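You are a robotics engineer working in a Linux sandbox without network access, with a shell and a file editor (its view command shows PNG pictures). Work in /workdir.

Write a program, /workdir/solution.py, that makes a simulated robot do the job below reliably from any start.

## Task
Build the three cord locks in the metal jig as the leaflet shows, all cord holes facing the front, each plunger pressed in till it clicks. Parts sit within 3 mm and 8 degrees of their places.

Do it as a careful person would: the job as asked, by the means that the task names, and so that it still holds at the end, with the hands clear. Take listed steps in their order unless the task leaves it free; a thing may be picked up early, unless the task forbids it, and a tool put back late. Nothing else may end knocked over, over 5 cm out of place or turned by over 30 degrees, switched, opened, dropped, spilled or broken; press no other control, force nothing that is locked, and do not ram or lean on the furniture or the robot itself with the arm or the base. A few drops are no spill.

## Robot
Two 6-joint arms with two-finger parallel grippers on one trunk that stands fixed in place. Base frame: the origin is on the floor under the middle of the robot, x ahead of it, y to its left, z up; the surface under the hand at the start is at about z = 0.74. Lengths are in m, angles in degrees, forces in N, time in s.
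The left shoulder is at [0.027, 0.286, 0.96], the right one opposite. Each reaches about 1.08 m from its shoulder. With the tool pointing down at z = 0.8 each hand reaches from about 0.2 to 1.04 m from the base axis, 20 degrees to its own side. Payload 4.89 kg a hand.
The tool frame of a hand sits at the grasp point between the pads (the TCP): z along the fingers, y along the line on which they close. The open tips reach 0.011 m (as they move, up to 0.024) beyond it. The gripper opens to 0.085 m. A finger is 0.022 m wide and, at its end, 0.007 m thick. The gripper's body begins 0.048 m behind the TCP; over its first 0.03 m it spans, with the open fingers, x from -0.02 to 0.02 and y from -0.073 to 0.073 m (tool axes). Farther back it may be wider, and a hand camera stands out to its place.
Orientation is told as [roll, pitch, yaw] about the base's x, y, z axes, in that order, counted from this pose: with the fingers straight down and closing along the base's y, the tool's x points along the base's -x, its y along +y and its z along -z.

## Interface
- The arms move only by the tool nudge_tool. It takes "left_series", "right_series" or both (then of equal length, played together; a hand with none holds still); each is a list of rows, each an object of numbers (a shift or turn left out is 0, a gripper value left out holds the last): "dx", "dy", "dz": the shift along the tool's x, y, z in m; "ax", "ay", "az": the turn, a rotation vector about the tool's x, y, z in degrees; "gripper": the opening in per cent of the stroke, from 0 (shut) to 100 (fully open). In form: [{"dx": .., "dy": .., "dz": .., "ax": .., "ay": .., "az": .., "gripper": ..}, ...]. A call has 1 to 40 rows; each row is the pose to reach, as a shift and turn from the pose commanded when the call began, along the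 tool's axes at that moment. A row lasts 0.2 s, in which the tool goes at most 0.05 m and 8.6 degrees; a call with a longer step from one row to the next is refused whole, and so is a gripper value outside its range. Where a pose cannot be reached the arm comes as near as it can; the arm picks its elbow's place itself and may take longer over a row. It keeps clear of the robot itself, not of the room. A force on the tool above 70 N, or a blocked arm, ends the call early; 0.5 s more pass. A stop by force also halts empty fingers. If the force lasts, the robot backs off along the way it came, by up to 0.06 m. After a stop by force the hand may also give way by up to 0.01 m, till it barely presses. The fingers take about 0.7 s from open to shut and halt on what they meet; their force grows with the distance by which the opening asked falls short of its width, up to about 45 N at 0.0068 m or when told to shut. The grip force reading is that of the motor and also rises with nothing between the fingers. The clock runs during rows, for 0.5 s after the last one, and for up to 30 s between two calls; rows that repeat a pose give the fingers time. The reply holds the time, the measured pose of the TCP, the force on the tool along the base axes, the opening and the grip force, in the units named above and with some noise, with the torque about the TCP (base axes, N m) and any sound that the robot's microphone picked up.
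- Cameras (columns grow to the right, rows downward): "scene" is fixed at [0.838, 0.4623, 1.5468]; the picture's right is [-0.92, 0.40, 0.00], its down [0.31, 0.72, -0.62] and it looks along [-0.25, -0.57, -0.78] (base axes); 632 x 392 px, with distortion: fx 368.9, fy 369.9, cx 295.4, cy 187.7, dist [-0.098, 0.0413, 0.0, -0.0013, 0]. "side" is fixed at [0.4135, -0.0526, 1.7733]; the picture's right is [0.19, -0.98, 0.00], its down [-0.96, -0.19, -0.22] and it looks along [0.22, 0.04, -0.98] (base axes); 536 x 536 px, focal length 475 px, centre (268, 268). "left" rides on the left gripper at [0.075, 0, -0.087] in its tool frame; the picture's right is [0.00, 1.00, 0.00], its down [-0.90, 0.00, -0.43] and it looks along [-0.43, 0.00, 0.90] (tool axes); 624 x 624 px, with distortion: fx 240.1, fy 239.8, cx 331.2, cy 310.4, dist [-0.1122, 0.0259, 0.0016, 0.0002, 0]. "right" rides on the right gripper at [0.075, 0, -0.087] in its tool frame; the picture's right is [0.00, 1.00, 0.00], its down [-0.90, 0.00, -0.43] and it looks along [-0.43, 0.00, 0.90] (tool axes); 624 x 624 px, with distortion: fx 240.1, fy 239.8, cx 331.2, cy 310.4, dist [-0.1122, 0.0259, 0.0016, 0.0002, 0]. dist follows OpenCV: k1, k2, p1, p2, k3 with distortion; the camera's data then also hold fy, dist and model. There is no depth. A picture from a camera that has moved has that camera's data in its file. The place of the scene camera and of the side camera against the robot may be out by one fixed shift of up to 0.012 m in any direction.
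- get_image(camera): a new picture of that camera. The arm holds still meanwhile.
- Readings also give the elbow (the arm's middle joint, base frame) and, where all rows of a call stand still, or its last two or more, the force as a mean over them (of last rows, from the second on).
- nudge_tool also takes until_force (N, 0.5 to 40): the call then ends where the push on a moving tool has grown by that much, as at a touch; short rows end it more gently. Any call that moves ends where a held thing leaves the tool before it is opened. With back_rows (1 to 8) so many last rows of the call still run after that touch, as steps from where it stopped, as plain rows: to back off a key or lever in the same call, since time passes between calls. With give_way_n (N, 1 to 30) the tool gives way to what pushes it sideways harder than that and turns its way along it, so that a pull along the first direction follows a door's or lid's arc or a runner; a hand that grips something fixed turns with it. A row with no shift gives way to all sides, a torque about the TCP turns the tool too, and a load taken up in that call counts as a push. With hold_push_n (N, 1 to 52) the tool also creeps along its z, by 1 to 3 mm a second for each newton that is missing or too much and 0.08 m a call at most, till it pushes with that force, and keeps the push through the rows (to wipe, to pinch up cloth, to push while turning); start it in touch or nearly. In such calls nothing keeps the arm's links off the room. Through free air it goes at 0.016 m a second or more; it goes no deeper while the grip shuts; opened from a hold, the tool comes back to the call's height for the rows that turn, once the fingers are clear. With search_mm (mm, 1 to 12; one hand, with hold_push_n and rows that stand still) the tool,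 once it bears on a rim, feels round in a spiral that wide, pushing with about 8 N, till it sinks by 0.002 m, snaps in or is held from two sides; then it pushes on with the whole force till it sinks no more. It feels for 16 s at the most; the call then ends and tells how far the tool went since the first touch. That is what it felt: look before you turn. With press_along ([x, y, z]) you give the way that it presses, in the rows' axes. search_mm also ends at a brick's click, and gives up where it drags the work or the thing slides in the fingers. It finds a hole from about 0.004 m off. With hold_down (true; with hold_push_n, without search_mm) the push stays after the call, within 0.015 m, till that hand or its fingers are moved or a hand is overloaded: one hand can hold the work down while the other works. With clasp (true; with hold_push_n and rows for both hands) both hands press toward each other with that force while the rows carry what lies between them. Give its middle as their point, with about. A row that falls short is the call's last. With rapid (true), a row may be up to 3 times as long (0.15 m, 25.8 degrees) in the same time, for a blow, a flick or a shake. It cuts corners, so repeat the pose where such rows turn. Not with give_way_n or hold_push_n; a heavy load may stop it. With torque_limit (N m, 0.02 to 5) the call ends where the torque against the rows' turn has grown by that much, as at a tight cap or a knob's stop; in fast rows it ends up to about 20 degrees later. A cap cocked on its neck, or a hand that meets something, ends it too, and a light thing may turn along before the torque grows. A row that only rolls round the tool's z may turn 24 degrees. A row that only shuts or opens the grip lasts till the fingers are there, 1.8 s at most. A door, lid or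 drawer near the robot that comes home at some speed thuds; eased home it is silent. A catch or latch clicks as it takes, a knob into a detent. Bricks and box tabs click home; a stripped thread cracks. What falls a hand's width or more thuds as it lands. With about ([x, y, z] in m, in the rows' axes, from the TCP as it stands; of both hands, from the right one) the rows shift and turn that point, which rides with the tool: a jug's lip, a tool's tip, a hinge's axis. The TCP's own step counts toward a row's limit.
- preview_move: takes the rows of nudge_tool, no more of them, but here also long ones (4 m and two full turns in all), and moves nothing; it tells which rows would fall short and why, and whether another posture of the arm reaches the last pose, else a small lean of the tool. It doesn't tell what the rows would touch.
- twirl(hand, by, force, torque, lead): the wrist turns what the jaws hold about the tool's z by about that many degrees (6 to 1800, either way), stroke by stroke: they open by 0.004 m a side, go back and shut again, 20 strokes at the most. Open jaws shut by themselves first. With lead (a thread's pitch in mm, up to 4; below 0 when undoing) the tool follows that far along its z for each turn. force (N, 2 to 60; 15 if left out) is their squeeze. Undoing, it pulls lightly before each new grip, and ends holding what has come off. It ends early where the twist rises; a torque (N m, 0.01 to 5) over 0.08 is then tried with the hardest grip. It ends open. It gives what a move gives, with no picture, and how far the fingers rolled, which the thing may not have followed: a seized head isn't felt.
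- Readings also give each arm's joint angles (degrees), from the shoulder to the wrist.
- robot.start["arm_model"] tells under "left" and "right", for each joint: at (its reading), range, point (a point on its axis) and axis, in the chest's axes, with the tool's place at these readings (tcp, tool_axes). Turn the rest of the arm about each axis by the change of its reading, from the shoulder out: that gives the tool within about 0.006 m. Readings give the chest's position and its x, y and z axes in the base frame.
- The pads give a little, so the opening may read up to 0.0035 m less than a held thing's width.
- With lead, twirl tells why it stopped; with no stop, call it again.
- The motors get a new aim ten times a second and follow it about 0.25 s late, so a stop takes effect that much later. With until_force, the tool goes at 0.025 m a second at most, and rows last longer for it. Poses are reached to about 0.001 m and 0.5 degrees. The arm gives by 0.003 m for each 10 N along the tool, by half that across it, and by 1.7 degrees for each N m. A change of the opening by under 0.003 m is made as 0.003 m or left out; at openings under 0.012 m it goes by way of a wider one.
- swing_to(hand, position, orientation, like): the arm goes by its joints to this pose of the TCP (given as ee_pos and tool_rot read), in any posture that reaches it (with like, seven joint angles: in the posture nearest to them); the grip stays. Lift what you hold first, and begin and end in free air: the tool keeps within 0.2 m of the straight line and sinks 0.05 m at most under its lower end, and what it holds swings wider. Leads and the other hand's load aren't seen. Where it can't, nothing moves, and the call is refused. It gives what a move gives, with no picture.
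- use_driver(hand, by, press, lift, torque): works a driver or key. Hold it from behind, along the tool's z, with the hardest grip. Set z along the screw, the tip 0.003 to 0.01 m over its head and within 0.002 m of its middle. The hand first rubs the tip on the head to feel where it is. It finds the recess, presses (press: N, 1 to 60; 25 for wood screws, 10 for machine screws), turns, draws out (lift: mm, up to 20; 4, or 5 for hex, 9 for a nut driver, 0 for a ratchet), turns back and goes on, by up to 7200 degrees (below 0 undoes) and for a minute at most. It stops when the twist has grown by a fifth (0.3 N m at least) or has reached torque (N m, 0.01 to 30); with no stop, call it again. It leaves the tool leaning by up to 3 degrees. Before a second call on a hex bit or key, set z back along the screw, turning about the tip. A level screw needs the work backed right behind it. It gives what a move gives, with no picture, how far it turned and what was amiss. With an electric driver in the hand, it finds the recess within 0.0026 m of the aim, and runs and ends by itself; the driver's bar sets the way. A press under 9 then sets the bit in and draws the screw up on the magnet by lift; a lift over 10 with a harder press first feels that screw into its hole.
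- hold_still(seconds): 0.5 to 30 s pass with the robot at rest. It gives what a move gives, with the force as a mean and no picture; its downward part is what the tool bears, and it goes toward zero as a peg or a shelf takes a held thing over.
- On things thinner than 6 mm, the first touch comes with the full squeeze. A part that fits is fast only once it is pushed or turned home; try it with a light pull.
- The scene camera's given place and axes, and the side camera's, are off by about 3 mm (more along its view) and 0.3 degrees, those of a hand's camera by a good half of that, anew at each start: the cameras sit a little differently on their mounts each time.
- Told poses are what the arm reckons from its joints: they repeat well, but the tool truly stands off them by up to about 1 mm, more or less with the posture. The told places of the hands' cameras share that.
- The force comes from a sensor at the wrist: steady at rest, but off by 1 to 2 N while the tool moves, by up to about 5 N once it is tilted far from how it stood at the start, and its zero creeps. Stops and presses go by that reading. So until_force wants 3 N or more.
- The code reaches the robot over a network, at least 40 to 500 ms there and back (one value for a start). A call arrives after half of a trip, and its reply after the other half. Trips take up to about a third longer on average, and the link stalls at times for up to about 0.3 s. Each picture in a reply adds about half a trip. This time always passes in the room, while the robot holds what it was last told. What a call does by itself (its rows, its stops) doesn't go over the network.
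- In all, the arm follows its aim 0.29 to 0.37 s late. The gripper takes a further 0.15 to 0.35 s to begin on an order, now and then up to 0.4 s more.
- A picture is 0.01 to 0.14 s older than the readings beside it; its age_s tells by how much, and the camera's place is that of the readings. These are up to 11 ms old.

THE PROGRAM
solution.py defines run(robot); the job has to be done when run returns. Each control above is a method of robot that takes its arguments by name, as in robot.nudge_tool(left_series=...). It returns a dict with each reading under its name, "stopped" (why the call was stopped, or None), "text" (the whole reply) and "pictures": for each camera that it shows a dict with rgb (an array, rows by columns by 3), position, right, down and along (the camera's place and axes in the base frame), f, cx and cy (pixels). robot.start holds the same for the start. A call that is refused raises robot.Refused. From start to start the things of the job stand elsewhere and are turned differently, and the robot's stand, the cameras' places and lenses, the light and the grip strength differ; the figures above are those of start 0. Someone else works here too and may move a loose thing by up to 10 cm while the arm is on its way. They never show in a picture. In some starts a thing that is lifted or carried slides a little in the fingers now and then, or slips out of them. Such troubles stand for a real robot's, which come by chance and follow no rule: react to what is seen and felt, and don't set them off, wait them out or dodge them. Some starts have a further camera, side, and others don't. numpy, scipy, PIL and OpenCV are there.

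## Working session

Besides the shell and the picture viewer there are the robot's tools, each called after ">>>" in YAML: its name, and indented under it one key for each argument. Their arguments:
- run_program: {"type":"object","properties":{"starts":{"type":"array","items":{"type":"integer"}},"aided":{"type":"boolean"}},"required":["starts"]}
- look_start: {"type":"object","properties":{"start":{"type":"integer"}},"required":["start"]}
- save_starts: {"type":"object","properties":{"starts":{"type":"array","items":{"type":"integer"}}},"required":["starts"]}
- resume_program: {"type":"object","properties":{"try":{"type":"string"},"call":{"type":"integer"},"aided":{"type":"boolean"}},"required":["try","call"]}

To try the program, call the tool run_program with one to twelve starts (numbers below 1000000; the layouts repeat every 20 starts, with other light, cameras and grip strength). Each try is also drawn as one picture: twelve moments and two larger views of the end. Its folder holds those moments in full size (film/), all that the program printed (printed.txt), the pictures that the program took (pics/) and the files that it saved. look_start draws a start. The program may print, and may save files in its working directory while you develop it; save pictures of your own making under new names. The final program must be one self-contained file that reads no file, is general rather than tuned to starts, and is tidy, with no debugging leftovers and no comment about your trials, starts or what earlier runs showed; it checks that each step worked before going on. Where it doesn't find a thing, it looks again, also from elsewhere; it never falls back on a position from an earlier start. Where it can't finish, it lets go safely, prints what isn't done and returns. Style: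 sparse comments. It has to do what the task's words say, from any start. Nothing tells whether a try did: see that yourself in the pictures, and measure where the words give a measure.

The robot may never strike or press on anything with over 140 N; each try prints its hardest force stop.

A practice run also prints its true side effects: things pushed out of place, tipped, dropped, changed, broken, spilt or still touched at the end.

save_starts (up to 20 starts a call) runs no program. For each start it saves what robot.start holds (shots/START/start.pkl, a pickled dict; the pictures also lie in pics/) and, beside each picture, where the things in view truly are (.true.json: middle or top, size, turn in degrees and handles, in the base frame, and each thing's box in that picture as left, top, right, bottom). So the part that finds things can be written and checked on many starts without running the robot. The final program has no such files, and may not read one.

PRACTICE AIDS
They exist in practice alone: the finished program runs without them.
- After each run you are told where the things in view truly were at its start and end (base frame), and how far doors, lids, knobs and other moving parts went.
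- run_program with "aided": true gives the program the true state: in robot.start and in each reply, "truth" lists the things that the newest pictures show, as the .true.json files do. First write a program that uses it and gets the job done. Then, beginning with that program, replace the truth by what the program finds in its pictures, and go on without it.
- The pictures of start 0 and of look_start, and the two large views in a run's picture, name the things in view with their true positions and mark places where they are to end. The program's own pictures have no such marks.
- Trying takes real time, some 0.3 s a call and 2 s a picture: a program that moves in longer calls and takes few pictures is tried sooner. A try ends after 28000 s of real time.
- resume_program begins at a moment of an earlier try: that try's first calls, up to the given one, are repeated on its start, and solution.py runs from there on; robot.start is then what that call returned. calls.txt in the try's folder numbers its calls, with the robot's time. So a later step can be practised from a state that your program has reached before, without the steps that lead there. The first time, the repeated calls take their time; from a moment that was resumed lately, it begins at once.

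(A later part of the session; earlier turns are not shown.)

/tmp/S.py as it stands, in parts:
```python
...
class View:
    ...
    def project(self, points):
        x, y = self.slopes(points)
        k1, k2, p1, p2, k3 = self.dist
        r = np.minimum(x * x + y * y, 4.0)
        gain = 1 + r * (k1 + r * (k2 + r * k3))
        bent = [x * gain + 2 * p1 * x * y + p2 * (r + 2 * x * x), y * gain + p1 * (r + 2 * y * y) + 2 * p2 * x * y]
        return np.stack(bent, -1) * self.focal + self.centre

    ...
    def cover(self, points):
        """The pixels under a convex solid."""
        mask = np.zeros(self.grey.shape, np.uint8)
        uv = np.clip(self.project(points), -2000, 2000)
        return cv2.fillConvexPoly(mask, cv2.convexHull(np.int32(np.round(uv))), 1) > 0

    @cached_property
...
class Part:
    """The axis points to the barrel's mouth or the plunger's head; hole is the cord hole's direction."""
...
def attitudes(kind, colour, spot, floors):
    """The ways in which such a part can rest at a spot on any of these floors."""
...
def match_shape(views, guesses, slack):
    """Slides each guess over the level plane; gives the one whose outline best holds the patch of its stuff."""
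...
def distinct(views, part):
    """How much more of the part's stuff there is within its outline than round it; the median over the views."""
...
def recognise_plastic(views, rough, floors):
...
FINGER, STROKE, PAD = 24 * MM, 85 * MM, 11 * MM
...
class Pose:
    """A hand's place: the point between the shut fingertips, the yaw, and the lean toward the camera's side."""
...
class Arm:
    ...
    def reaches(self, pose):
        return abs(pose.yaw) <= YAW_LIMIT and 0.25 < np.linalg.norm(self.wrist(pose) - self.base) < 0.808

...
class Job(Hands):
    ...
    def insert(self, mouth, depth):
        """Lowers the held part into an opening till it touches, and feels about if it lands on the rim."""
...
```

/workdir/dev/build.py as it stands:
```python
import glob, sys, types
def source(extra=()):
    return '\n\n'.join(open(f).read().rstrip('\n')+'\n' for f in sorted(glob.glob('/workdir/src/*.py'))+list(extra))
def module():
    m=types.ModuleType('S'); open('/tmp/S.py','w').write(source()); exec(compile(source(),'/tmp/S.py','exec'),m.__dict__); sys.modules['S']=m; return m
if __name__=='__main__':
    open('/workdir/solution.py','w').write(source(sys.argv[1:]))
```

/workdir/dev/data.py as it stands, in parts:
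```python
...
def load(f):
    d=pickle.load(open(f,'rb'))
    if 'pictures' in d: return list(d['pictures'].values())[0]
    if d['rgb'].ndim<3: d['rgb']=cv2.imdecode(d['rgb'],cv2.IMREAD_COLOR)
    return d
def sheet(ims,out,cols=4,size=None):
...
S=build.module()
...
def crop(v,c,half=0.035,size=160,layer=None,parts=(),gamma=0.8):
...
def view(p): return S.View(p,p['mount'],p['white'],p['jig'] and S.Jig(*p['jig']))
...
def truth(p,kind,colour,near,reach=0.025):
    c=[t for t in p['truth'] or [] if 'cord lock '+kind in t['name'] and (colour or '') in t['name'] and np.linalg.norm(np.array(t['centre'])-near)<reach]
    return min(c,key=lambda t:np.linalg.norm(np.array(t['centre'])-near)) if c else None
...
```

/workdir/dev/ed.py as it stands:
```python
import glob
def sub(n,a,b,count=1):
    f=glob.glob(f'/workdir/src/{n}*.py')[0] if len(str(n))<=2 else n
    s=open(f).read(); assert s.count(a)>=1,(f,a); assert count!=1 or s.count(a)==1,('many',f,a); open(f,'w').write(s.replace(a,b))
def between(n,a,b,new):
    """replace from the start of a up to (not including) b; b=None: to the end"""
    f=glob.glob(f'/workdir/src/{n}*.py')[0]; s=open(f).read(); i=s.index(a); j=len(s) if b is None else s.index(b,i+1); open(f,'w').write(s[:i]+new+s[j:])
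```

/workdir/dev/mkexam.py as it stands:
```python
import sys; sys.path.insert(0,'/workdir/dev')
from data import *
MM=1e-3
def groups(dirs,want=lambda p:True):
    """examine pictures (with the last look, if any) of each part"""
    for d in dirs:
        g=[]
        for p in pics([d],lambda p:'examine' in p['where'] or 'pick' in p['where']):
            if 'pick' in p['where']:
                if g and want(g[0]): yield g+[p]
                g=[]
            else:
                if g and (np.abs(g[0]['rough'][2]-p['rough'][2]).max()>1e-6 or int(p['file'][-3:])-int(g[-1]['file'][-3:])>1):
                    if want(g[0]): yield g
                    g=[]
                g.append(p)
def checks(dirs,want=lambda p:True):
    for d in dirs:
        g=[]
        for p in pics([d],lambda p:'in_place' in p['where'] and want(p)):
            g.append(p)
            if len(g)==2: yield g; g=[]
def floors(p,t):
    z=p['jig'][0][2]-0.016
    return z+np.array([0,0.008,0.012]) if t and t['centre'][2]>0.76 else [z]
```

```bash
cd /workdir && sed -n 132,185p runs/012_start97/log.txt | cut -c1-200; cat dev/data.py; cat dev/t_scene.py; cat dev/moves.py
```

```text
 359.4 p58 r grip<release<install rows3 held=None tip [746.8  68.4 779. ] yaw -0.3 lean -0.1 err [0. 0. 0.] w 22.1 F [0.3 0.1 0. ]   
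 360.9 p58 r follow<rise<release<install rows3 held=None tip [747.2  68.8 808.7] yaw -0.3 lean -0.1 err [ 0.4  0.4 -0.3] w 22.1 F [ 0.5 -0.1 -0.4]   
 363.6 p58 r follow<travel<vantage<in_place rows8 held=None tip [776.   69.  796.2] yaw 0.1 lean 34.8 err [-0.1 -0.   0.2] w 85.3 F [ 0.5 -0.7 -1.3]   
 366.6 p59 r follow<travel<vantage<in_place rows8 held=None tip [821.2  69.  795.7] yaw -0.1 lean 0.2 err [ 0.1 -0.  -0.3] w 85.3 F [ 0.5 -0.2 -0.2]   
 368.7 p60 r grip<let_go<work_on<build rows3 held=None tip [821.3  69.1 795.9] yaw -0.1 lean 0.2 err [0.1 0.1 0.2] w 85.3 F [ 0.4 -0.1 -0.2]   
 370.3 p60 r follow<rise<let_go<work_on rows3 held=None tip [820.5  68.6 826.4] yaw -0.1 lean 0.2 err [-0.8 -0.5  0.5] w 85.3 F [ 0.4 -0.3  0.1]   
 372.6 p60 r follow<travel<survey<work_on rows7 held=None tip [666.2  98.7 881.7] yaw -0.1 lean -0.0 err [ 0.2 -0.8 -0.3] w 85.3 F [ 0.2 -0.3 -0.2]   
 375.6 p61 r follow<travel<survey<work_on rows8 held=None tip [816.2  39.9 882.2] yaw -0.1 lean 20.0 err [0.3 0.6 0.2] w 85.3 F [-0.5 -0.2 -0.5]   
 378.5 p62 r follow<travel<survey<work_on rows7 held=None tip [ 815.1 -100.5  881.8] yaw -0.1 lean 20.1 err [-0.6  0.2 -0.3] w 85.3 F [ 0.1 -0.7 -1. ]   
 381.2 p63 r follow<travel<survey<work_on rows7 held=None tip [ 816.3 -250.7  881.8] yaw -0.1 lean 20.0 err [ 0.7 -0.  -0.2] w 85.3 F [ 0.2 -0.2 -0.5]   
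 383.9 p64 r follow<travel<survey<work_on rows6 held=None tip [ 685.8 -260.1  882.3] yaw -0.1 lean 0.1 err [0.2 0.4 0.3] w 85.3 F [ 0.4 -0.1 -0.3]   
 386.7 p65 r follow<travel<survey<work_on rows7 held=None tip [ 665.4 -100.6  882. ] yaw -0.1 lean 0.1 err [-0.3 -0.1 -0. ] w 85.3 F [ 0.2 -0.2 -0.2]   
 391.6 p66 r follow<travel<park<use rows17 held=None tip [ 451.8 -451.3  980.8] yaw 0.0 lean -0.2 err [ 1.8 -1.3  0.8] w 85.3 F [0.2 0.1 0. ]   
 396.1 p66 l follow<travel<survey<work_on rows18 held=None tip [665.9  40.  880.6] yaw 0.1 lean -0.2 err [-0.5 -0.1 -0.6] w 84.7 F [ 0.5  0.3 -0.2]   
 399.1 p67 l follow<travel<survey<work_on rows8 held=None tip [816.6  99.7 882.5] yaw 0.0 lean 20.1 err [ 0.3 -0.5  1.3] w 84.7 F [ 0.2 -0.6 -0.5]   
 402.0 p68 l follow<travel<survey<work_on rows7 held=None tip [816.5 240.6 881.2] yaw 0.0 lean 20.1 err [ 0.4  0.4 -0. ] w 84.7 F [ 0.  -0.1 -0.1]   
 404.8 p69 l follow<travel<survey<work_on rows7 held=None tip [815.1 390.1 881.5] yaw 0.0 lean 20.1 err [-0.8 -0.1  0.3] w 84.7 F [ 0.  -0.6  0.2]   
 407.4 p70 l follow<travel<survey<work_on rows6 held=None tip [686.5 399.8 881.2] yaw 0.3 lean -0.0 err [ 0.5 -0.2  0. ] w 84.7 F [ 1.  -0.1 -0.8]   
 410.3 p71 l follow<travel<survey<work_on rows7 held=None tip [666.1 239.8 881.6] yaw -0.1 lean -0.2 err [-0.1 -0.3  0.4] w 84.7 F [ 0.9 -0.5 -0.2]   
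 420.8 p72 l follow<travel<vantage<in_place rows12 held=None tip [777.1  10.3 796.2] yaw 0.3 lean 35.1 err [ 0.4 -0.4  1. ] w 84.7 F [-0.6 -0.1 -0.1]   
 423.8 p73 l follow<travel<vantage<in_place rows8 held=None tip [821.8  11.1 794.8] yaw -0.1 lean -0.1 err [ 0.   0.4 -0.4] w 84.7 F [ 0.3  0.2 -1. ]   
 427.9 p74 l follow<travel<vantage<in_place rows13 held=None tip [784.7  75.9 795.2] yaw 59.7 lean 0.1 err [0.4 0.3 0. ] w 84.7 F [ 0.6 -0.4 -0.5]   
 433.5 p75 l follow<travel<park<use rows21 held=None tip [447.9 447.9 981.4] yaw 0.2 lean -0.3 err [-2.1 -2.1  1.4] w 84.7 F [ 0.6 -0.5 -0.4]   
 439.1 p75 r follow<travel<vantage<examine rows23 held=None tip [777.3 -83.3 777.3] yaw 0.0 lean 35.1 err [-1.6  1.6  0.1] w 85.3 F [ 0.6 -0.8 -0.9]   
 442.2 p76 r follow<travel<vantage<examine rows8 held=None tip [823.7 -84.5 777.3] yaw 0.2 lean -0.3 err [-0.2  0.4  0.1] w 85.3 F [ 0.5 -0.1  0.2]   
IDENT p77 spring -> ('spring', array([749.7, -85.3, 747. ]), 90, False)
 446.3 p77 r follow<travel<pick<stand_up rows24 held=None tip [780.3 -87.6 787.6] yaw 46.3 lean -27.9 err [30.9  0.5  5.9] w 85.3 F [ 1.9 -1.4  1.5]   
 447.9 p77 r grip<let_go<work_on<build rows3 held=None tip [780.3 -87.8 787.4] yaw 46.2 lean -28.0 err [-0.  -0.2 -0.2] w 85.3 F [ 1.9 -1.3  1.4]   
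 449.2 p77 r follow<rise<let_go<work_on rows3 held=None tip [778.9 -89.3 809.3] yaw 46.4 lean -27.7 err [-1.3 -1.5 -8.2] w 85.3 F [ 1.9 -1.4  0.9]   
 452.5 p77 r follow<travel<survey<work_on rows12 held=None tip [626.3  60.5 882.2] yaw -0.1 lean -0.1 err [0.3 0.9 0.2] w 85.3 F [0.3 0.2 0.3]   
 455.6 p78 r follow<travel<survey<work_on rows8 held=None tip [775.3  -1.3 881.2] yaw 0.0 lean 20.2 err [-0.6 -0.7 -0.8] w 85.3 F [-0.1 -0.4 -0.8]   
 458.2 p79 r follow<travel<survey<work_on rows6 held=None tip [ 775.5 -140.3  882.9] yaw 0.0 lean 20.2 err [-0.2  0.3  0.9] w 85.3 F [ 0.3 -0.4 -0.5]   
 461.0 p80 r follow<travel<survey<work_on rows7 held=None tip [ 775.7 -290.6  881.1] yaw -0.1 lean 19.7 err [ 0.1 -0.  -0.9] w 85.3 F [ 0.3  0.2 -0.5]   
 463.7 p81 r follow<travel<survey<work_on rows6 held=None tip [ 645.5 -300.4  882.1] yaw 0.0 lean 0.3 err [-0.1  0.1  0.1] w 85.3 F [ 0.4 -0.2  0.3]   
 466.5 p82 r follow<travel<survey<work_on rows7 held=None tip [ 625.8 -140.   881.7] yaw -0.1 lean -0.4 err [ 0.1  0.5 -0.3] w 85.3 F [ 0.6 -0.3  0.1]   
 470.9 p83 r follow<travel<park<use rows15 held=None tip [ 449.2 -448.9  980.2] yaw -0.1 lean -0.0 err [-0.8  1.1  0.2] w 85.3 F [ 0.7  0.4 -0.2]   
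 475.3 p83 l follow<travel<survey<work_on rows17 held=None tip [627.2  80.4 879.9] yaw 0.2 lean 0.1 err [ 0.8  0.4 -1.3] w 84.7 F [0.9 0.3 0.2]   
 478.3 p84 l follow<travel<survey<work_on rows8 held=None tip [777.1 140.7 882.5] yaw 0.3 lean 20.0 err [0.8 0.5 1.4] w 84.7 F [-0.1 -0.4  0. ]   
 480.9 p85 l follow<travel<survey<work_on rows6 held=None tip [776.4 279.8 881.3] yaw -0.3 lean 20.0 err [ 0.3 -0.4  0.2] w 84.7 F [ 0.  -1.5 -0.2]   
 483.8 p86 l follow<travel<survey<work_on rows7 held=None tip [775.7 430.6 881.3] yaw 0.2 lean 20.0 err [-0.2  0.4  0.2] w 84.7 F [ 0.1 -0.8 -0.3]   
 486.4 p87 l follow<travel<survey<work_on rows6 held=None tip [645.4 439.5 881.3] yaw 0.1 lean 0.1 err [-0.5 -0.4  0.1] w 84.7 F [ 1.4 -0.5 -0.3]   
 489.2 p88 l follow<travel<survey<work_on rows7 held=None tip [625.9 279.6 881.2] yaw 0.1 lean 0.1 err [-0.2 -0.3  0. ] w 84.7 F [ 0.5  0.1 -0.1]   
 501.1 p89 l follow<travel<vantage<in_place rows13 held=None tip [776.4  10.6 795.3] yaw 0.4 lean 34.7 err [-0.4 -0.1  0.1] w 84.7 F [0.1 0.1 0.7]   
 504.1 p90 l follow<travel<vantage<in_place rows8 held=None tip [822.3  10.7 794.9] yaw -0.4 lean -0.0 err [ 0.6  0.  -0.3] w 84.7 F [ 0.6 -0.2 -0.6]   
 508.2 p91 l follow<travel<vantage<in_place rows13 held=None tip [784.1  75.6 795.6] yaw 60.0 lean 0.4 err [-0.2  0.   0.4] w 84.7 F [ 0.8 -0.6 -0.4]   
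 513.9 p92 l follow<travel<park<use rows21 held=None tip [449.3 449.5 978. ] yaw 0.1 lean -0.1 err [-0.7 -0.5 -2. ] w 84.7 F [ 0.7 -0.6 -0.3]   
 519.4 p92 r follow<travel<vantage<examine rows23 held=None tip [779.5 -83.3 778. ] yaw 0.2 lean 34.9 err [ 0.6 -0.9  0.9] w 85.3 F [-0.2 -0.8 -0.6]   
 522.5 p93 r follow<travel<vantage<examine rows8 held=None tip [823.6 -82.5 777.1] yaw -0.1 lean 0.3 err [-0.3 -0.1 -0.1] w 85.3 F [-0.1 -0.3  0. ]   
IDENT p94 spring -> ('spring', array([749.3, -85.2, 747. ]), 90, False)
 526.6 p94 r follow<travel<pick<stand_up rows25 held=None tip [782.1 -86.1 787.7] yaw 45.9 lean -27.3 err [33.   1.8  6. ] w 85.3 F [ 1.8 -1.   1. ]   
 528.2 p94 r grip<let_go<work_on<build rows3 held=None tip [782.  -86.3 787.8] yaw 45.8 lean -27.4 err [-0.1 -0.2  0.1] w 85.3 F [ 1.8 -1.1  1.2]   
 529.5 p94 r follow<rise<let_go<work_on rows3 held=None tip [780.4 -87.  809.5] yaw 45.8 lean -27.1 err [-1.6 -0.6 -8.3] w 85.3 F [ 1.7 -0.5  0.8]   
 532.8 p94 r follow<travel<survey<work_on rows12 held=None tip [625.2 138.2 882.2] yaw 0.2 lean 0.1 err [-0.8 -1.3  0.2] w 85.3 F [ 0.3 -0.5  0.3]   
 535.9 p95 r follow<travel<survey<work_on rows8 held=None tip [775.7  79.1 882.5] yaw 0.2 lean 19.8 err [-0.2 -0.3  0.5] w 85.3 F [-0.3  0.  -0.4]   
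import pickle, cv2, numpy as np, glob
from PIL import Image
def load(f):
    d=pickle.load(open(f,'rb'))
    if 'pictures' in d: return list(d['pictures'].values())[0]
    if d['rgb'].ndim<3: d['rgb']=cv2.imdecode(d['rgb'],cv2.IMREAD_COLOR)
    return d
def sheet(ims,out,cols=4,size=None):
    h,w=ims[0].shape[:2]
    if size: h,w=int(h*size/w),size
    W=np.zeros(((len(ims)+cols-1)//cols*h,cols*w,3),'u1')
    for i,m in enumerate(ims):
        m=np.clip(m,0,255).astype('u1')
        if m.ndim==2: m=np.dstack([m]*3)
        W[i//cols*h:i//cols*h+h,i%cols*w:i%cols*w+w]=cv2.resize(m,(w,h),interpolation=cv2.INTER_AREA if m.shape[1]>w else cv2.INTER_CUBIC)
    Image.fromarray(W).save(out)
import sys; sys.path.insert(0,'/workdir/dev'); sys.path.insert(0,'/workdir')
import build
S=build.module()
np.set_printoptions(precision=2,suppress=True,linewidth=200)
SETS=sorted(glob.glob('/workdir/runs/007_start*')+glob.glob('/workdir/runs/008_start*'),key=lambda d:int(d.split('start')[-1])%20)
def survey_views(d,tags=('find','s0','s1','s2','s3','c0','c1','c2','c3')):
    C=pickle.load(open('/workdir/dev/calib.pkl','rb')); J,T=pickle.load(open(d+'/truth.pkl','rb'))
    jig=S.Jig(J,0); out=[]; seen={}
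    for a in ('left','right'):
        m=C[d,a][2] if np.linalg.norm(C[d,a][0]-J)<0.01 else np.zeros(6)
        ps=[load(f'{d}/{a}_{k}.pkl') for k in tags]
        for p in ps:
            for t in p['truth']: seen[t['name'],round(t['centre'][0],2),round(t['centre'][1],2)]=t
        vs=[S.View(p,m) for p in ps]
        white=S.table_colour(vs,jig)
        out+=[S.View(p,m,white,jig) for p in ps]
    return jig,out,list(seen.values())
def true_part(t):
    n=t['name'].split(); kind=n[-1]; col=n[0] if kind!='spring' else None
    return kind,col,np.array(t['centre']),t['tilt'],t['yaw']
def crop(v,c,half=0.035,size=160,layer=None,parts=(),gamma=0.8):
    uv=v.project(np.array(c)); h=max(8,int(half*240/np.linalg.norm(v.origin-c)))
    src=v.rgb if layer is None else np.dstack([v.layers[layer]]*3)
    k=size/(2*h); M=np.array([[-k,0,size/2+k*uv[0]],[0,-k,size/2+k*uv[1]]])
    im=cv2.warpAffine(np.float32(src),M,(size,size),flags=cv2.INTER_CUBIC)
    im=(255*(np.clip(im,0,255)/255)**gamma).astype('u1').copy()
    for p in parts:
        P=p.outline(v)[0] if hasattr(p,'outline') else p
        for q in v.project(P)@M[:,:2].T+M[:,2]: cv2.circle(im,(int(round(q[0])),int(round(q[1]))),0,(255,255,0))
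    return im
def runs(*pats):
    return [d for p in pats for d in sorted(glob.glob('/workdir/runs/'+p))]
def pics(dirs,where=None):
    for d in dirs:
        for f in sorted(glob.glob(d+'/p*.pkl')):
            p=pickle.load(open(f,'rb'))
            if where and not where(p): continue
            p['rgb']=cv2.imdecode(p['rgb'],cv2.IMREAD_COLOR); p['file']=f[len('/workdir/runs/'):-4]
            yield p
def view(p): return S.View(p,p['mount'],p['white'],p['jig'] and S.Jig(*p['jig']))
def pose(p):
    q=S.Pose(p['tip'],p['yaw'],p['lean']); q.axes=p['axes']; return q
def truth(p,kind,colour,near,reach=0.025):
    c=[t for t in p['truth'] or [] if 'cord lock '+kind in t['name'] and (colour or '') in t['name'] and np.linalg.norm(np.array(t['centre'])-near)<reach]
    return min(c,key=lambda t:np.linalg.norm(np.array(t['centre'])-near)) if c else None
def label(im,s,y=10):
    cv2.putText(im,s,(2,y),0,0.35,(255,255,0),1); return im
import sys,resource; sys.path.insert(0,'/workdir/dev')
from mkexam import *
def surveys(d):
    g=[]
    for p in pics([d],lambda p:'survey' in p['where']):
        g.append(p)
        if len(g)==12: yield g; g=[]
if __name__=='__main__':
  for d in runs(*sys.argv[1:]):
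    sc=None
    for g in surveys(d):
        vs=[view(p) for p in g]; sc=S.Scene(vs,vs[-1].jig,sc); del vs
        T={}
        for p in g:
            for t in p['truth'] or []:
                if 'cord lock' in t['name']: T[t['name'],round(t['centre'][0],2),round(t['centre'][1],2)]=t
        J=sc.jig; seat=lambda c:abs(J.local(np.array(c))[0])<0.004 and min(abs(J.local(np.array(c))[1]-y) for y in S.POCKETS.values())<0.004
        miss=[(t['name'],t['centre']) for t in T.values() if not seat(t['centre']) and not any(q.name.split()[0]==t['name'].replace('cord lock ','').split()[0] and np.linalg.norm((q.centre-t['centre'])[:2])<0.007 for q in sc.parts)]
        extra=[(q.name,(q.centre*1e3).astype(int).tolist()) for q in sc.parts if not any(np.linalg.norm((q.centre-t['centre'])[:2])<0.007 for t in T.values())]
        print(g[0]['file'],'miss',miss,'extra',extra)
  print(resource.getrusage(0).ru_maxrss//1000,'MB')
import sys; sys.path.insert(0,'/workdir/dev')
from data import *
for d in runs(*sys.argv[1:]):
    last={}
    for f in sorted(glob.glob(d+'/p*.pkl')):
        p=pickle.load(open(f,'rb'))
        for t in p['truth'] or []:
            c=np.array(t.get('centre',t.get('top',[0,0,0]))); n=t['name']
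            known=last.setdefault(n,[])
            if all(np.linalg.norm(c-k)>0.006 for k,_ in known):
                J=p['jig'] and p['jig'][0]
                if int(f[-7:-4])>25 and c[2]<0.772 and not (J is not None and abs(c[0]-J[0])<0.01 and abs(c[1]-J[1])<0.07):
                    print(d[14:],f[-7:-4],n,c*1e3,'tilt',t.get('tilt'),p['step'],p['where'][:2],'| before:',[(k*1e3).astype(int).tolist()[:2] for k,_ in known][:3])
                known.append((c,f))
```

```bash
cd /workdir && cat runs/012_start88/printed.txt; grep -n "IDENT" runs/012_start88/log.txt | cut -c1-200; python dev/moves.py '012*88' '012*97'
```

```text
At the black lock's barrel, no loose black barrel was found; looking again.
At the teal lock's plunger, no loose teal plunger was found; looking again.
At the teal lock's plunger, no loose teal plunger was found; looking again.
At the teal lock's plunger, no loose teal plunger was found; looking again.
At the teal lock's plunger, no loose teal plunger was found; looking again.
At the teal lock's plunger, no loose teal plunger was found; looking again.
All three cord locks are built.
31:IDENT p27 red barrel -> ('red barrel', array([758. ,  69.3, 755.1]), 0, -116)
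33:IDENT p28 red barrel -> ('red barrel', array([758. ,  69.4, 755.2]), 0, -116)
50:IDENT p34 black barrel -> None
55:IDENT p37 black plunger -> ('black plunger', array([ 513.7, -259. ,  761.4]), 0, 25)
76:IDENT p54 black barrel -> ('black barrel', array([516. , 221.7, 749.5]), 90, False)
78:IDENT p55 black barrel -> ('black barrel', array([515.9, 221.7, 749.5]), 90, False)
91:IDENT p58 black barrel -> ('black barrel', array([505.9, 220.2, 755.5]), 0, -143)
93:IDENT p59 black barrel -> ('black barrel', array([505.8, 220.2, 755.5]), 0, -143)
116:IDENT p66 teal barrel -> ('teal barrel', array([480. , 139.2, 755.8]), 0, 170)
118:IDENT p67 teal barrel -> ('teal barrel', array([480. , 139.2, 755.7]), 0, 170)
134:IDENT p72 spring -> ('spring', array([711.8,  54.1, 745.8]), 0, False)
136:IDENT p73 spring -> ('spring', array([711.8,  54.1, 745.8]), 0, False)
153:IDENT p78 spring -> ('spring', array([706.8,  -4.6, 746.5]), 0, False)
155:IDENT p79 spring -> ('spring', array([706.8,  -4.6, 746.5]), 0, False)
174:IDENT p84 spring -> ('spring', array([752.6,  26.2, 745.8]), 0, False)
176:IDENT p85 spring -> ('spring', array([752.6,  26.2, 745.8]), 0, False)
193:IDENT p91 red plunger -> ('red plunger', array([ 743.6, -200.4,  748.1]), 82, False)
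195:IDENT p92 red plunger -> ('red plunger', array([ 743.5, -200.5,  748.1]), 82, False)
208:IDENT p95 red plunger -> ('red plunger', array([525.1, -59.3, 748.3]), 82, False)
210:IDENT p96 red plunger -> ('red plunger', array([525. , -59.3, 748.3]), 82, False)
223:IDENT p99 red plunger -> ('red plunger', array([524.2, -60.3, 753.6]), 0, 92)
225:IDENT p100 red plunger -> ('red plunger', array([524.1, -60.2, 753.6]), 0, 93)
249:IDENT p107 black plunger -> ('black plunger', array([ 513.5, -258.9,  761.5]), 0, 24)
251:IDENT p108 black plunger -> ('black plunger', array([ 513.5, -258.9,  761.5]), 0, 24)
270:IDENT p115 teal plunger -> None
292:IDENT p132 teal plunger -> None
314:IDENT p149 teal plunger -> None
336:IDENT p166 teal plunger -> None
358:IDENT p183 teal plunger -> None
380:IDENT p200 teal plunger -> ('teal plunger', array([ 568. , -233.5,  761.5]), 0, 24)
382:IDENT p201 teal plunger -> ('teal plunger', array([ 568. , -233.5,  761.5]), 0, 24)
012_start88 034 black cord lock barrel [517. 221. 750.] tilt 90 ('barrel', 'black') ['vantage', 'examine'] | before: [[574, 182]]
012_start88 056 black cord lock barrel [506. 220. 756.] tilt 0 ('barrel', 'black') ['vantage', 'examine'] | before: [[574, 182], [517, 221]]
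012_start88 093 red cord lock plunger [527. -59. 749.] tilt 82 ('plunger', 'red') ['vantage', 'examine'] | before: [[745, -200]]
012_start88 097 red cord lock plunger [525. -60. 755.] tilt 0 ('plunger', 'red') ['vantage', 'examine'] | before: [[745, -200], [527, -59]]
012_start97 047 cord lock spring [750. -85. 746.] tilt 90 ('spring', 'red') ['vantage', 'examine'] | before: [[807, 62], [802, -72], [670, -87]]
```

```bash
cd /workdir && cat > dev/t_88.py <<'E'
import sys; sys.path.insert(0,'/workdir/dev')
from data import *
ims=[]
for n in (115,132,200):
    ps=[load(f'runs/012_start88/p{k:03d}.pkl') for k in range(n-2,n+1)]
    vs=[view(p) for p in ps]; k,c,cen,ax=ps[-1]['rough']; rough=S.Part(k,c,cen,ax)
    print(n,rough.name,cen*1e3,ax,[(round(p['yaw']),round(p['lean']),p['where'][:2]) for p in ps])
    t=truth(ps[-1],'plunger','teal',cen,0.05); print(t and (t['centre'],t['tilt']))
    fl=vs[0].jig.origin[2]-0.016+np.array([0,0.008,0.012])
    part=S.recognise_plastic(vs,rough,fl)
    g=[g for kind in S.HOLE_LEVEL for g in S.attitudes(kind,c,cen,fl)]
    m=S.match_shape(vs,g,0.014); print(m and (m.name,m.centre*1e3,m.tilt,S.distinct(vs,m),[S.distinct([v],m) for v in vs]), part and part.name)
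    for v in vs: ims+= [crop(v,cen,0.05,220,parts=[m] if m else []),crop(v,cen,0.05,220,layer='teal')]
sheet(ims,'v/t88.png',6)
E
python dev/t_88.py; python - <<'E'
import pickle
s=pickle.load(open('/workdir/shots/0/start.pkl','rb'))
import pprint; pprint.pprint(s['arm_model']['right'],width=200)
E
```

```text
115 teal plunger [ 568.99 -234.06  761.84] [0. 0. 1.] [(55, 35, ['vantage', 'examine']), (0, 35, ['vantage', 'examine']), (-55, 35, ['vantage', 'examine'])]
([0.569, -0.233, 0.763], 0)
('teal plunger', array([ 566.99, -233.06,  762.53]), np.float64(0.0), np.float32(0.7517753), [np.float32(0.7517753), np.float32(0.8522159), np.float32(0.3137792)]) teal plunger
132 teal plunger [ 568.99 -234.06  761.84] [0. 0. 1.] [(55, 35, ['vantage', 'examine']), (0, 35, ['vantage', 'examine']), (-55, 35, ['vantage', 'examine'])]
([0.569, -0.233, 0.763], 0)
('teal plunger', array([ 566.99, -233.06,  762.53]), np.float64(0.0), np.float32(0.7492345), [np.float32(0.7492345), np.float32(0.85964054), np.float32(0.31043985)]) teal plunger
200 teal plunger [ 567.99 -234.06  761.84] [0. 0. 1.] [(-54, 35, ['vantage', 'examine']), (0, 35, ['vantage', 'examine']), (55, 35, ['vantage', 'examine'])]
([0.569, -0.233, 0.763], 0)
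('teal plunger', array([ 566.99, -233.06,  762.53]), np.float64(0.0), np.float32(0.77779543), [np.float32(0.30328566), np.float32(0.86406994), np.float32(0.77779543)]) teal plunger
{'at': [-19.31, 4.26, 0.0, 105.45, 109.78, 90.01, -19.3],
 'axis': [[0.0, 0.0, 1.0], [0.3307, 0.9437, 0.0], [0.0, 0.0, 0.0], [0.3307, 0.9437, 0.0], [-0.3307, -0.9437, 0.0], [-0.9437, 0.3307, -0.0011], [0.001, -0.0005, -1.0]],
 'point': [[0.06, -0.42, 0.0], [0.1056, -0.2898, 0.0], [0.1056, -0.2898, 0.0], [0.0921, -0.4238, 0.4238], [0.4404, -0.5459, 0.2916], [0.4824, -0.426, 0.2916], [0.5768, -0.4591, 0.1917]],
 'range': [[-170.0, 170.0], [-95.0, 112.0], [0.0, 0.0], [2.0, 164.0], [-66.0, 273.0], [-170.0, 170.0], [-175.0, 175.0]],
 'slides': [False, False, False, False, False, False, False],
 'tcp': [0.577, -0.4592, 0.0497],
 'tool_axes': [[-1.0, 0.0002, -0.001], [0.0002, 1.0, -0.0005], [0.001, -0.0005, -1.0]]}
```

View /workdir/v/t88.png

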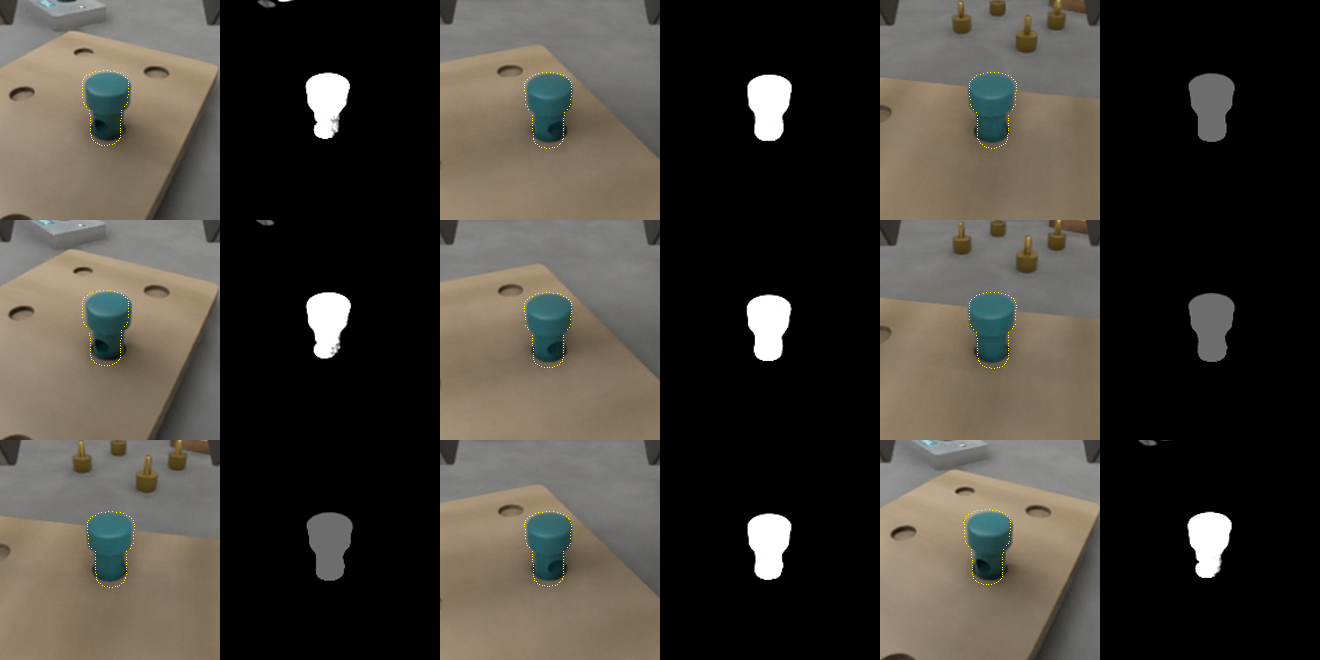

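```bash
cd /workdir && python - <<'E'
import sys; sys.path.insert(0,'dev')
from ed import *
sub(20,'''        uv = np.clip(self.project(points), -2000, 2000)
        return cv2.fillConvexPoly(mask, cv2.convexHull(np.int32(np.round(uv))), 1) > 0
''','''        uv = np.clip(self.project(points[(points - self.origin) @ self.axes[:, 2] > 0.01]), -2000, 2000)
        if len(uv):
            cv2.fillConvexPoly(mask, cv2.convexHull(np.int32(np.round(uv))), 1)
        return mask > 0
''')
E
cat > dev/probe.py <<'E'
def run(robot):
    job = Job(robot)
    for arm in job.arms:
        first = 0
        for tip in ([0.75, -0.085 * -arm.sign, 0.76], [0.5, 0.05 * arm.sign, 0.76]):
            print(arm.side, tip)
            for lean in (-52, -38, 38):
                line = ""
                for yaw in range(-110, 111, 20):
                    pose = Pose(tip, yaw, lean)
                    shift = (pose.tip - FINGER * pose.axes[:, 2] - arm.tcp) @ arm.axes
                    swing = Rotation.from_matrix(arm.axes.T @ pose.axes).as_rotvec(degrees=True)
                    rows = [dict(zip(("dx", "dy", "dz", "ax", "ay", "az"), map(float, np.r_[shift, swing])))]
                    r = robot.preview_move(**{arm.side + "_series": rows})
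                    open("prev.txt", "a").write(repr((arm.side, tip, lean, yaw, arm.reaches(pose), r)) + "\n")
                    line += "%d" % arm.reaches(pose)
                print(lean, line)
E
python dev/build.py dev/probe.py; head -3 runs/012_start97/calls.txt
```

```text
1 3.0 s nudge_tool
2 6.0 s nudge_tool
3 6.3 s get_image
```

>>> resume_program:
  try: "012_start97"
  call: 1
  aided: true

```text
start 97: the program ran to its end; ended at 48 s after 144 calls; force stops 0; side effects: none; picture: runs/013_start97/film.png
truly, at the start (base frame, m): red cord lock barrel middle [0.664, 0.108, 0.756], turned 96.0 degrees; cord lock spring middle [0.807, 0.062, 0.747], turned 119.0 degrees; black cord lock barrel middle [0.835, 0.0, 0.756], turned -31.0 degrees; cord lock spring middle [0.802, -0.072, 0.747], turned 102.0 degrees; teal cord lock barrel middle [0.64, 0.31, 0.756], turned 63.0 degrees; cord lock spring middle [0.67, -0.087, 0.746], turned -176.0 degrees; red cord lock plunger middle [0.792, -0.197, 0.763], turned -88.0 degrees; black cord lock plunger middle [0.672, -0.201, 0.763], turned -88.0 degrees; teal cord lock plunger middle [0.732, -0.199, 0.763], turned -88.0 degrees; barrel block middle [0.77, 0.255, 0.746], turned -90.0 degrees; brass bag foot middle [0.71, -0.29, 0.754], turned -90.0 degrees; spring block middle [0.731, -0.171, 0.746], turned -88.0 degrees; brass bag foot middle [0.71, -0.35, 0.754], turned -90.0 degrees; brass bag foot middle [0.78, -0.29, 0.754], turned -90.0 degrees; brass bag foot middle [0.78, -0.35, 0.754], turned -90.0 degrees
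truly, at the end (base frame, m): red cord lock barrel middle [0.664, 0.108, 0.756], turned 96.0 degrees; cord lock spring middle [0.807, 0.062, 0.747], turned 119.0 degrees; black cord lock barrel middle [0.835, 0.0, 0.756], turned -31.0 degrees; cord lock spring middle [0.802, -0.072, 0.747], turned 102.0 degrees; teal cord lock barrel middle [0.64, 0.31, 0.756], turned 63.0 degrees; cord lock spring middle [0.67, -0.087, 0.746], turned -176.0 degrees; red cord lock plunger middle [0.792, -0.197, 0.763], turned -88.0 degrees; black cord lock plunger middle [0.672, -0.201, 0.763], turned -88.0 degrees; teal cord lock plunger middle [0.732, -0.199, 0.763], turned -88.0 degrees; barrel block middle [0.77, 0.255, 0.746], turned -90.0 degrees; brass bag foot middle [0.71, -0.35, 0.754], turned -90.0 degrees; brass bag foot middle [0.71, -0.29, 0.754], turned -90.0 degrees; brass bag foot middle [0.78, -0.35, 0.754], turned -90.0 degrees; red bottom panel middle [0.81, -0.52, 0.755], turned -90.0 degrees; brass bag foot middle [0.78, -0.29, 0.754], turned -90.0 degrees
left [0.75, 0.085, 0.76]
-52 110000001111
-38 111000011111
38 111111111111
left [0.5, 0.05, 0.76]
-52 111111111111
-38 111111111111
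38 111111111111
right [0.75, -0.085, 0.76]
-52 111100000011
-38 111110000111
38 111111111111
right [0.5, -0.05, 0.76]
-52 111111111111
-38 111111111111
38 111111111111
```

```bash
cd /workdir && head -c 2500 runs/013_start97/prev.txt; echo; python - <<'E'
for l in open('/workdir/runs/013_start97/prev.txt'):
    a=eval(l,{'array':list,'np':__import__('numpy')})
    t=a[5].get('text','')
    if 'short' in t: print(a[:5],t[:330].replace('\n',' | '))
E
```

```text
('left', [0.75, 0.085, 0.76], -52, -110, np.True_, {'stopped': None, 'text': 'every row is in reach', 'every row is in reach': '', 'truth': [{'name': 'red cord lock barrel', 'centre': [0.664, 0.108, 0.756], 'size': [0.022, 0.021, 0.033], 'yaw': 96.0, 'tilt': 0, 'foot_top_z': [0.74, 0.773]}, {'name': 'cord lock spring', 'centre': [0.807, 0.062, 0.747], 'size': [0.012, 0.012, 0.014], 'yaw': 119.0, 'tilt': 0, 'foot_top_z': [0.74, 0.754]}, {'name': 'black cord lock barrel', 'centre': [0.835, 0.0, 0.756], 'size': [0.022, 0.021, 0.033], 'yaw': -31.0, 'tilt': 0, 'foot_top_z': [0.74, 0.773]}, {'name': 'cord lock spring', 'centre': [0.802, -0.072, 0.747], 'size': [0.012, 0.012, 0.014], 'yaw': 102.0, 'tilt': 0, 'foot_top_z': [0.74, 0.754]}, {'name': 'teal cord lock barrel', 'centre': [0.64, 0.31, 0.756], 'size': [0.022, 0.021, 0.033], 'yaw': 63.0, 'tilt': 0, 'foot_top_z': [0.74, 0.773]}, {'name': 'cord lock spring', 'centre': [0.67, -0.087, 0.746], 'size': [0.012, 0.012, 0.014], 'yaw': -176.0, 'tilt': 90, 'foot_top_z': [0.738, 0.753]}, {'name': 'red cord lock plunger', 'centre': [0.792, -0.197, 0.763], 'size': [0.02, 0.02, 0.03], 'yaw': -88.0, 'tilt': 0, 'foot_top_z': [0.748, 0.778]}, {'name': 'black cord lock plunger', 'centre': [0.672, -0.201, 0.763], 'size': [0.02, 0.02, 0.03], 'yaw': -88.0, 'tilt': 0, 'foot_top_z': [0.748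, 0.778]}, {'name': 'teal cord lock plunger', 'centre': [0.732, -0.199, 0.763], 'size': [0.02, 0.02, 0.03], 'yaw': -88.0, 'tilt': 0, 'foot_top_z': [0.748, 0.778]}, {'name': 'barrel block', 'centre': [0.77, 0.255, 0.746], 'size': [0.062, 0.18, 0.012], 'yaw': -90.0, 'tilt': 0, 'foot_top_z': [0.74, 0.752]}, {'name': 'brass bag foot', 'centre': [0.71, -0.35, 0.754], 'size': [0.018, 0.018, 0.029], 'yaw': -90.0, 'tilt': 0, 'foot_top_z': [0.74, 0.769]}, {'name': 'brass bag foot', 'centre': [0.71, -0.29, 0.754], 'size': [0.018, 0.018, 0.029], 'yaw': -90.0, 'tilt': 0, 'foot_top_z': [0.74, 0.769]}, {'name': 'brass bag foot', 'centre': [0.78, -0.35, 0.754], 'size': [0.018, 0.018, 0.029], 'yaw': -90.0, 'tilt': 0, 'foot_top_z': [0.74, 0.769]}, {'name': 'red bottom panel', 'centre': [0.81, -0.52, 0.755], 'size': [0.2, 0.058, 0.003], 'yaw': -90.0, 'tilt': 0, 'foot_top_z': [0.754, 0.757]}, {'name': 'brass bag foot', 'centre': [0.78, -0.29, 0.754], 'size': [0.018, 0.018, 0.029], 'yaw': -90.0, 'tilt': 0, 'foot_top_z': [0.74, 0.769]}], 'pictures': {}})
('left', [0.75, 0.085, 0.76], -52, -90, np.True_, {'stopped': None, 'text': 'every row is in reach', 'every row i
('left', [0.75, 0.085, 0.76], -52, -70, np.False_) left hand would fall short: row 1 (row 1: joint 3 at its end (1 is at the shoulder); short by 0.033 m and 8.0 degrees; no clear posture reaches the last pose from here; it does with the tool turned by [6.0, -17.0, -24.0] degrees about the base axes)
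('left', [0.75, 0.085, 0.76], -52, -50, np.False_) left hand would fall short: row 1 (row 1: joint 3 at its end (1 is at the shoulder); short by 0.064 m and 13.0 degrees; no clear posture reaches the last pose from here; it does with the tool turned by [-8.0, -24.0, -17.0] degrees about the base axes)
('left', [0.75, 0.085, 0.76], -52, -30, np.False_) left hand would fall short: row 1 (row 1: joint 3 at its end (1 is at the shoulder); short by 0.074 m and 13.0 degrees; no clear posture reaches the last pose from here)
('left', [0.75, 0.085, 0.76], -52, -10, np.False_) left hand would fall short: row 1 (row 1: joint 3 at its end (1 is at the shoulder); short by 0.07 m and 11.0 degrees; no clear posture reaches the last pose from here)
('left', [0.75, 0.085, 0.76], -52, 10, np.False_) left hand would fall short: row 1 (row 1: joint 3 at its end (1 is at the shoulder); short by 0.051 m and 9.0 degrees; no clear posture reaches the last pose from here; it does with the tool turned by [5.0, -30.0, 0.0] degrees about the base axes)
('left', [0.75, 0.085, 0.76], -52, 30, np.False_) left hand would fall short: row 1 (row 1: joint 3 at its end (1 is at the shoulder); short by 0.005 m and 1.0 degrees; no clear posture reaches the last pose from here; it does with the tool turned by [0.0, -12.0, 8.0] degrees about the base axes)
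('left', [0.75, 0.085, 0.76], -38, -50, np.False_) left hand would fall short: row 1 (row 1: joint 3 at its end (1 is at the shoulder); short by 0.011 m and 2.0 degrees; no clear posture reaches the last pose from here; it does with the tool turned by [-6.0, -26.0, -13.0] degrees about the base axes)
('left', [0.75, 0.085, 0.76], -38, -30, np.False_) left hand would fall short: row 1 (row 1: joint 3 at its end (1 is at the shoulder); short by 0.025 m and 4.0 degrees; no clear posture reaches the last pose from here; it does with the tool turned by [4.0, -27.0, -13.0] degrees about the base axes)
('left', [0.75, 0.085, 0.76], -38, -10, np.False_) left hand would fall short: row 1 (row 1: joint 3 at its end (1 is at the shoulder); short by 0.021 m and 3.0 degrees; no clear posture reaches the last pose from here; it does with the tool turned by [-5.0, -30.0, 0.0] degrees about the base axes)
('right', [0.75, -0.085, 0.76], -52, -30, np.False_) right hand would fall short: row 1 (row 1: joint 3 at its end (1 is at the shoulder); short by 0.004 m and 0.0 degrees; no clear posture reaches the last pose from here; it does with the tool turned by [0.0, -12.0, -8.0] degrees about the base axes)
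('right', [0.75, -0.085, 0.76], -52, -10, np.False_) right hand would fall short: row 1 (row 1: joint 3 at its end (1 is at the shoulder); short by 0.05 m and 5.0 degrees; no clear posture reaches the last pose from here; it does with the tool turned by [9.0, -23.0, -17.0] degrees about the base axes)
('right', [0.75, -0.085, 0.76], -52, 10, np.False_) right hand would fall short: row 1 (row 1: joint 3 at its end (1 is at the shoulder); short by 0.071 m and 7.0 degrees; no clear posture reaches the last pose from here)
('right', [0.75, -0.085, 0.76], -52, 30, np.False_) right hand would fall short: row 1 (row 1: joint 3 at its end (1 is at the shoulder); short by 0.075 m and 8.0 degrees; no clear posture reaches the last pose from here)
('right', [0.75, -0.085, 0.76], -52, 50, np.False_) right hand would fall short: row 1 (row 1: joint 3 at its end (1 is at the shoulder); short by 0.063 m and 8.0 degrees; no clear posture reaches the last pose from here; it does with the tool turned by [8.0, -24.0, 17.0] degrees about the base axes)
('right', [0.75, -0.085, 0.76], -52, 70, np.False_) right hand would fall short: row 1 (row 1: joint 3 at its end (1 is at the shoulder); short by 0.029 m and 4.0 degrees; no clear posture reaches the last pose from here; it does with the tool turned by [-6.0, -17.0, 24.0] degrees about the base axes)
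('right', [0.75, -0.085, 0.76], -38, 10, np.False_) right hand would fall short: row 1 (row 1: joint 3 at its end (1 is at the shoulder); short by 0.02 m and 2.0 degrees; no clear posture reaches the last pose from here; it does with the tool turned by [20.0, -18.0, -13.0] degrees about the base axes)
('right', [0.75, -0.085, 0.76], -38, 30, np.False_) right hand would fall short: row 1 (row 1: joint 3 at its end (1 is at the shoulder); short by 0.024 m and 2.0 degrees; no clear posture reaches the last pose from here; it does with the tool turned by [25.0, -10.0, -13.0] degrees about the base axes)
('right', [0.75, -0.085, 0.76], -38, 50, np.False_) right hand would fall short: row 1 (row 1: joint 3 at its end (1 is at the shoulder); short by 0.011 m and 1.0 degrees; no clear posture reaches the last pose from here; it does with the tool turned by [23.0, -19.0, 0.0] degrees about the base axes)
```

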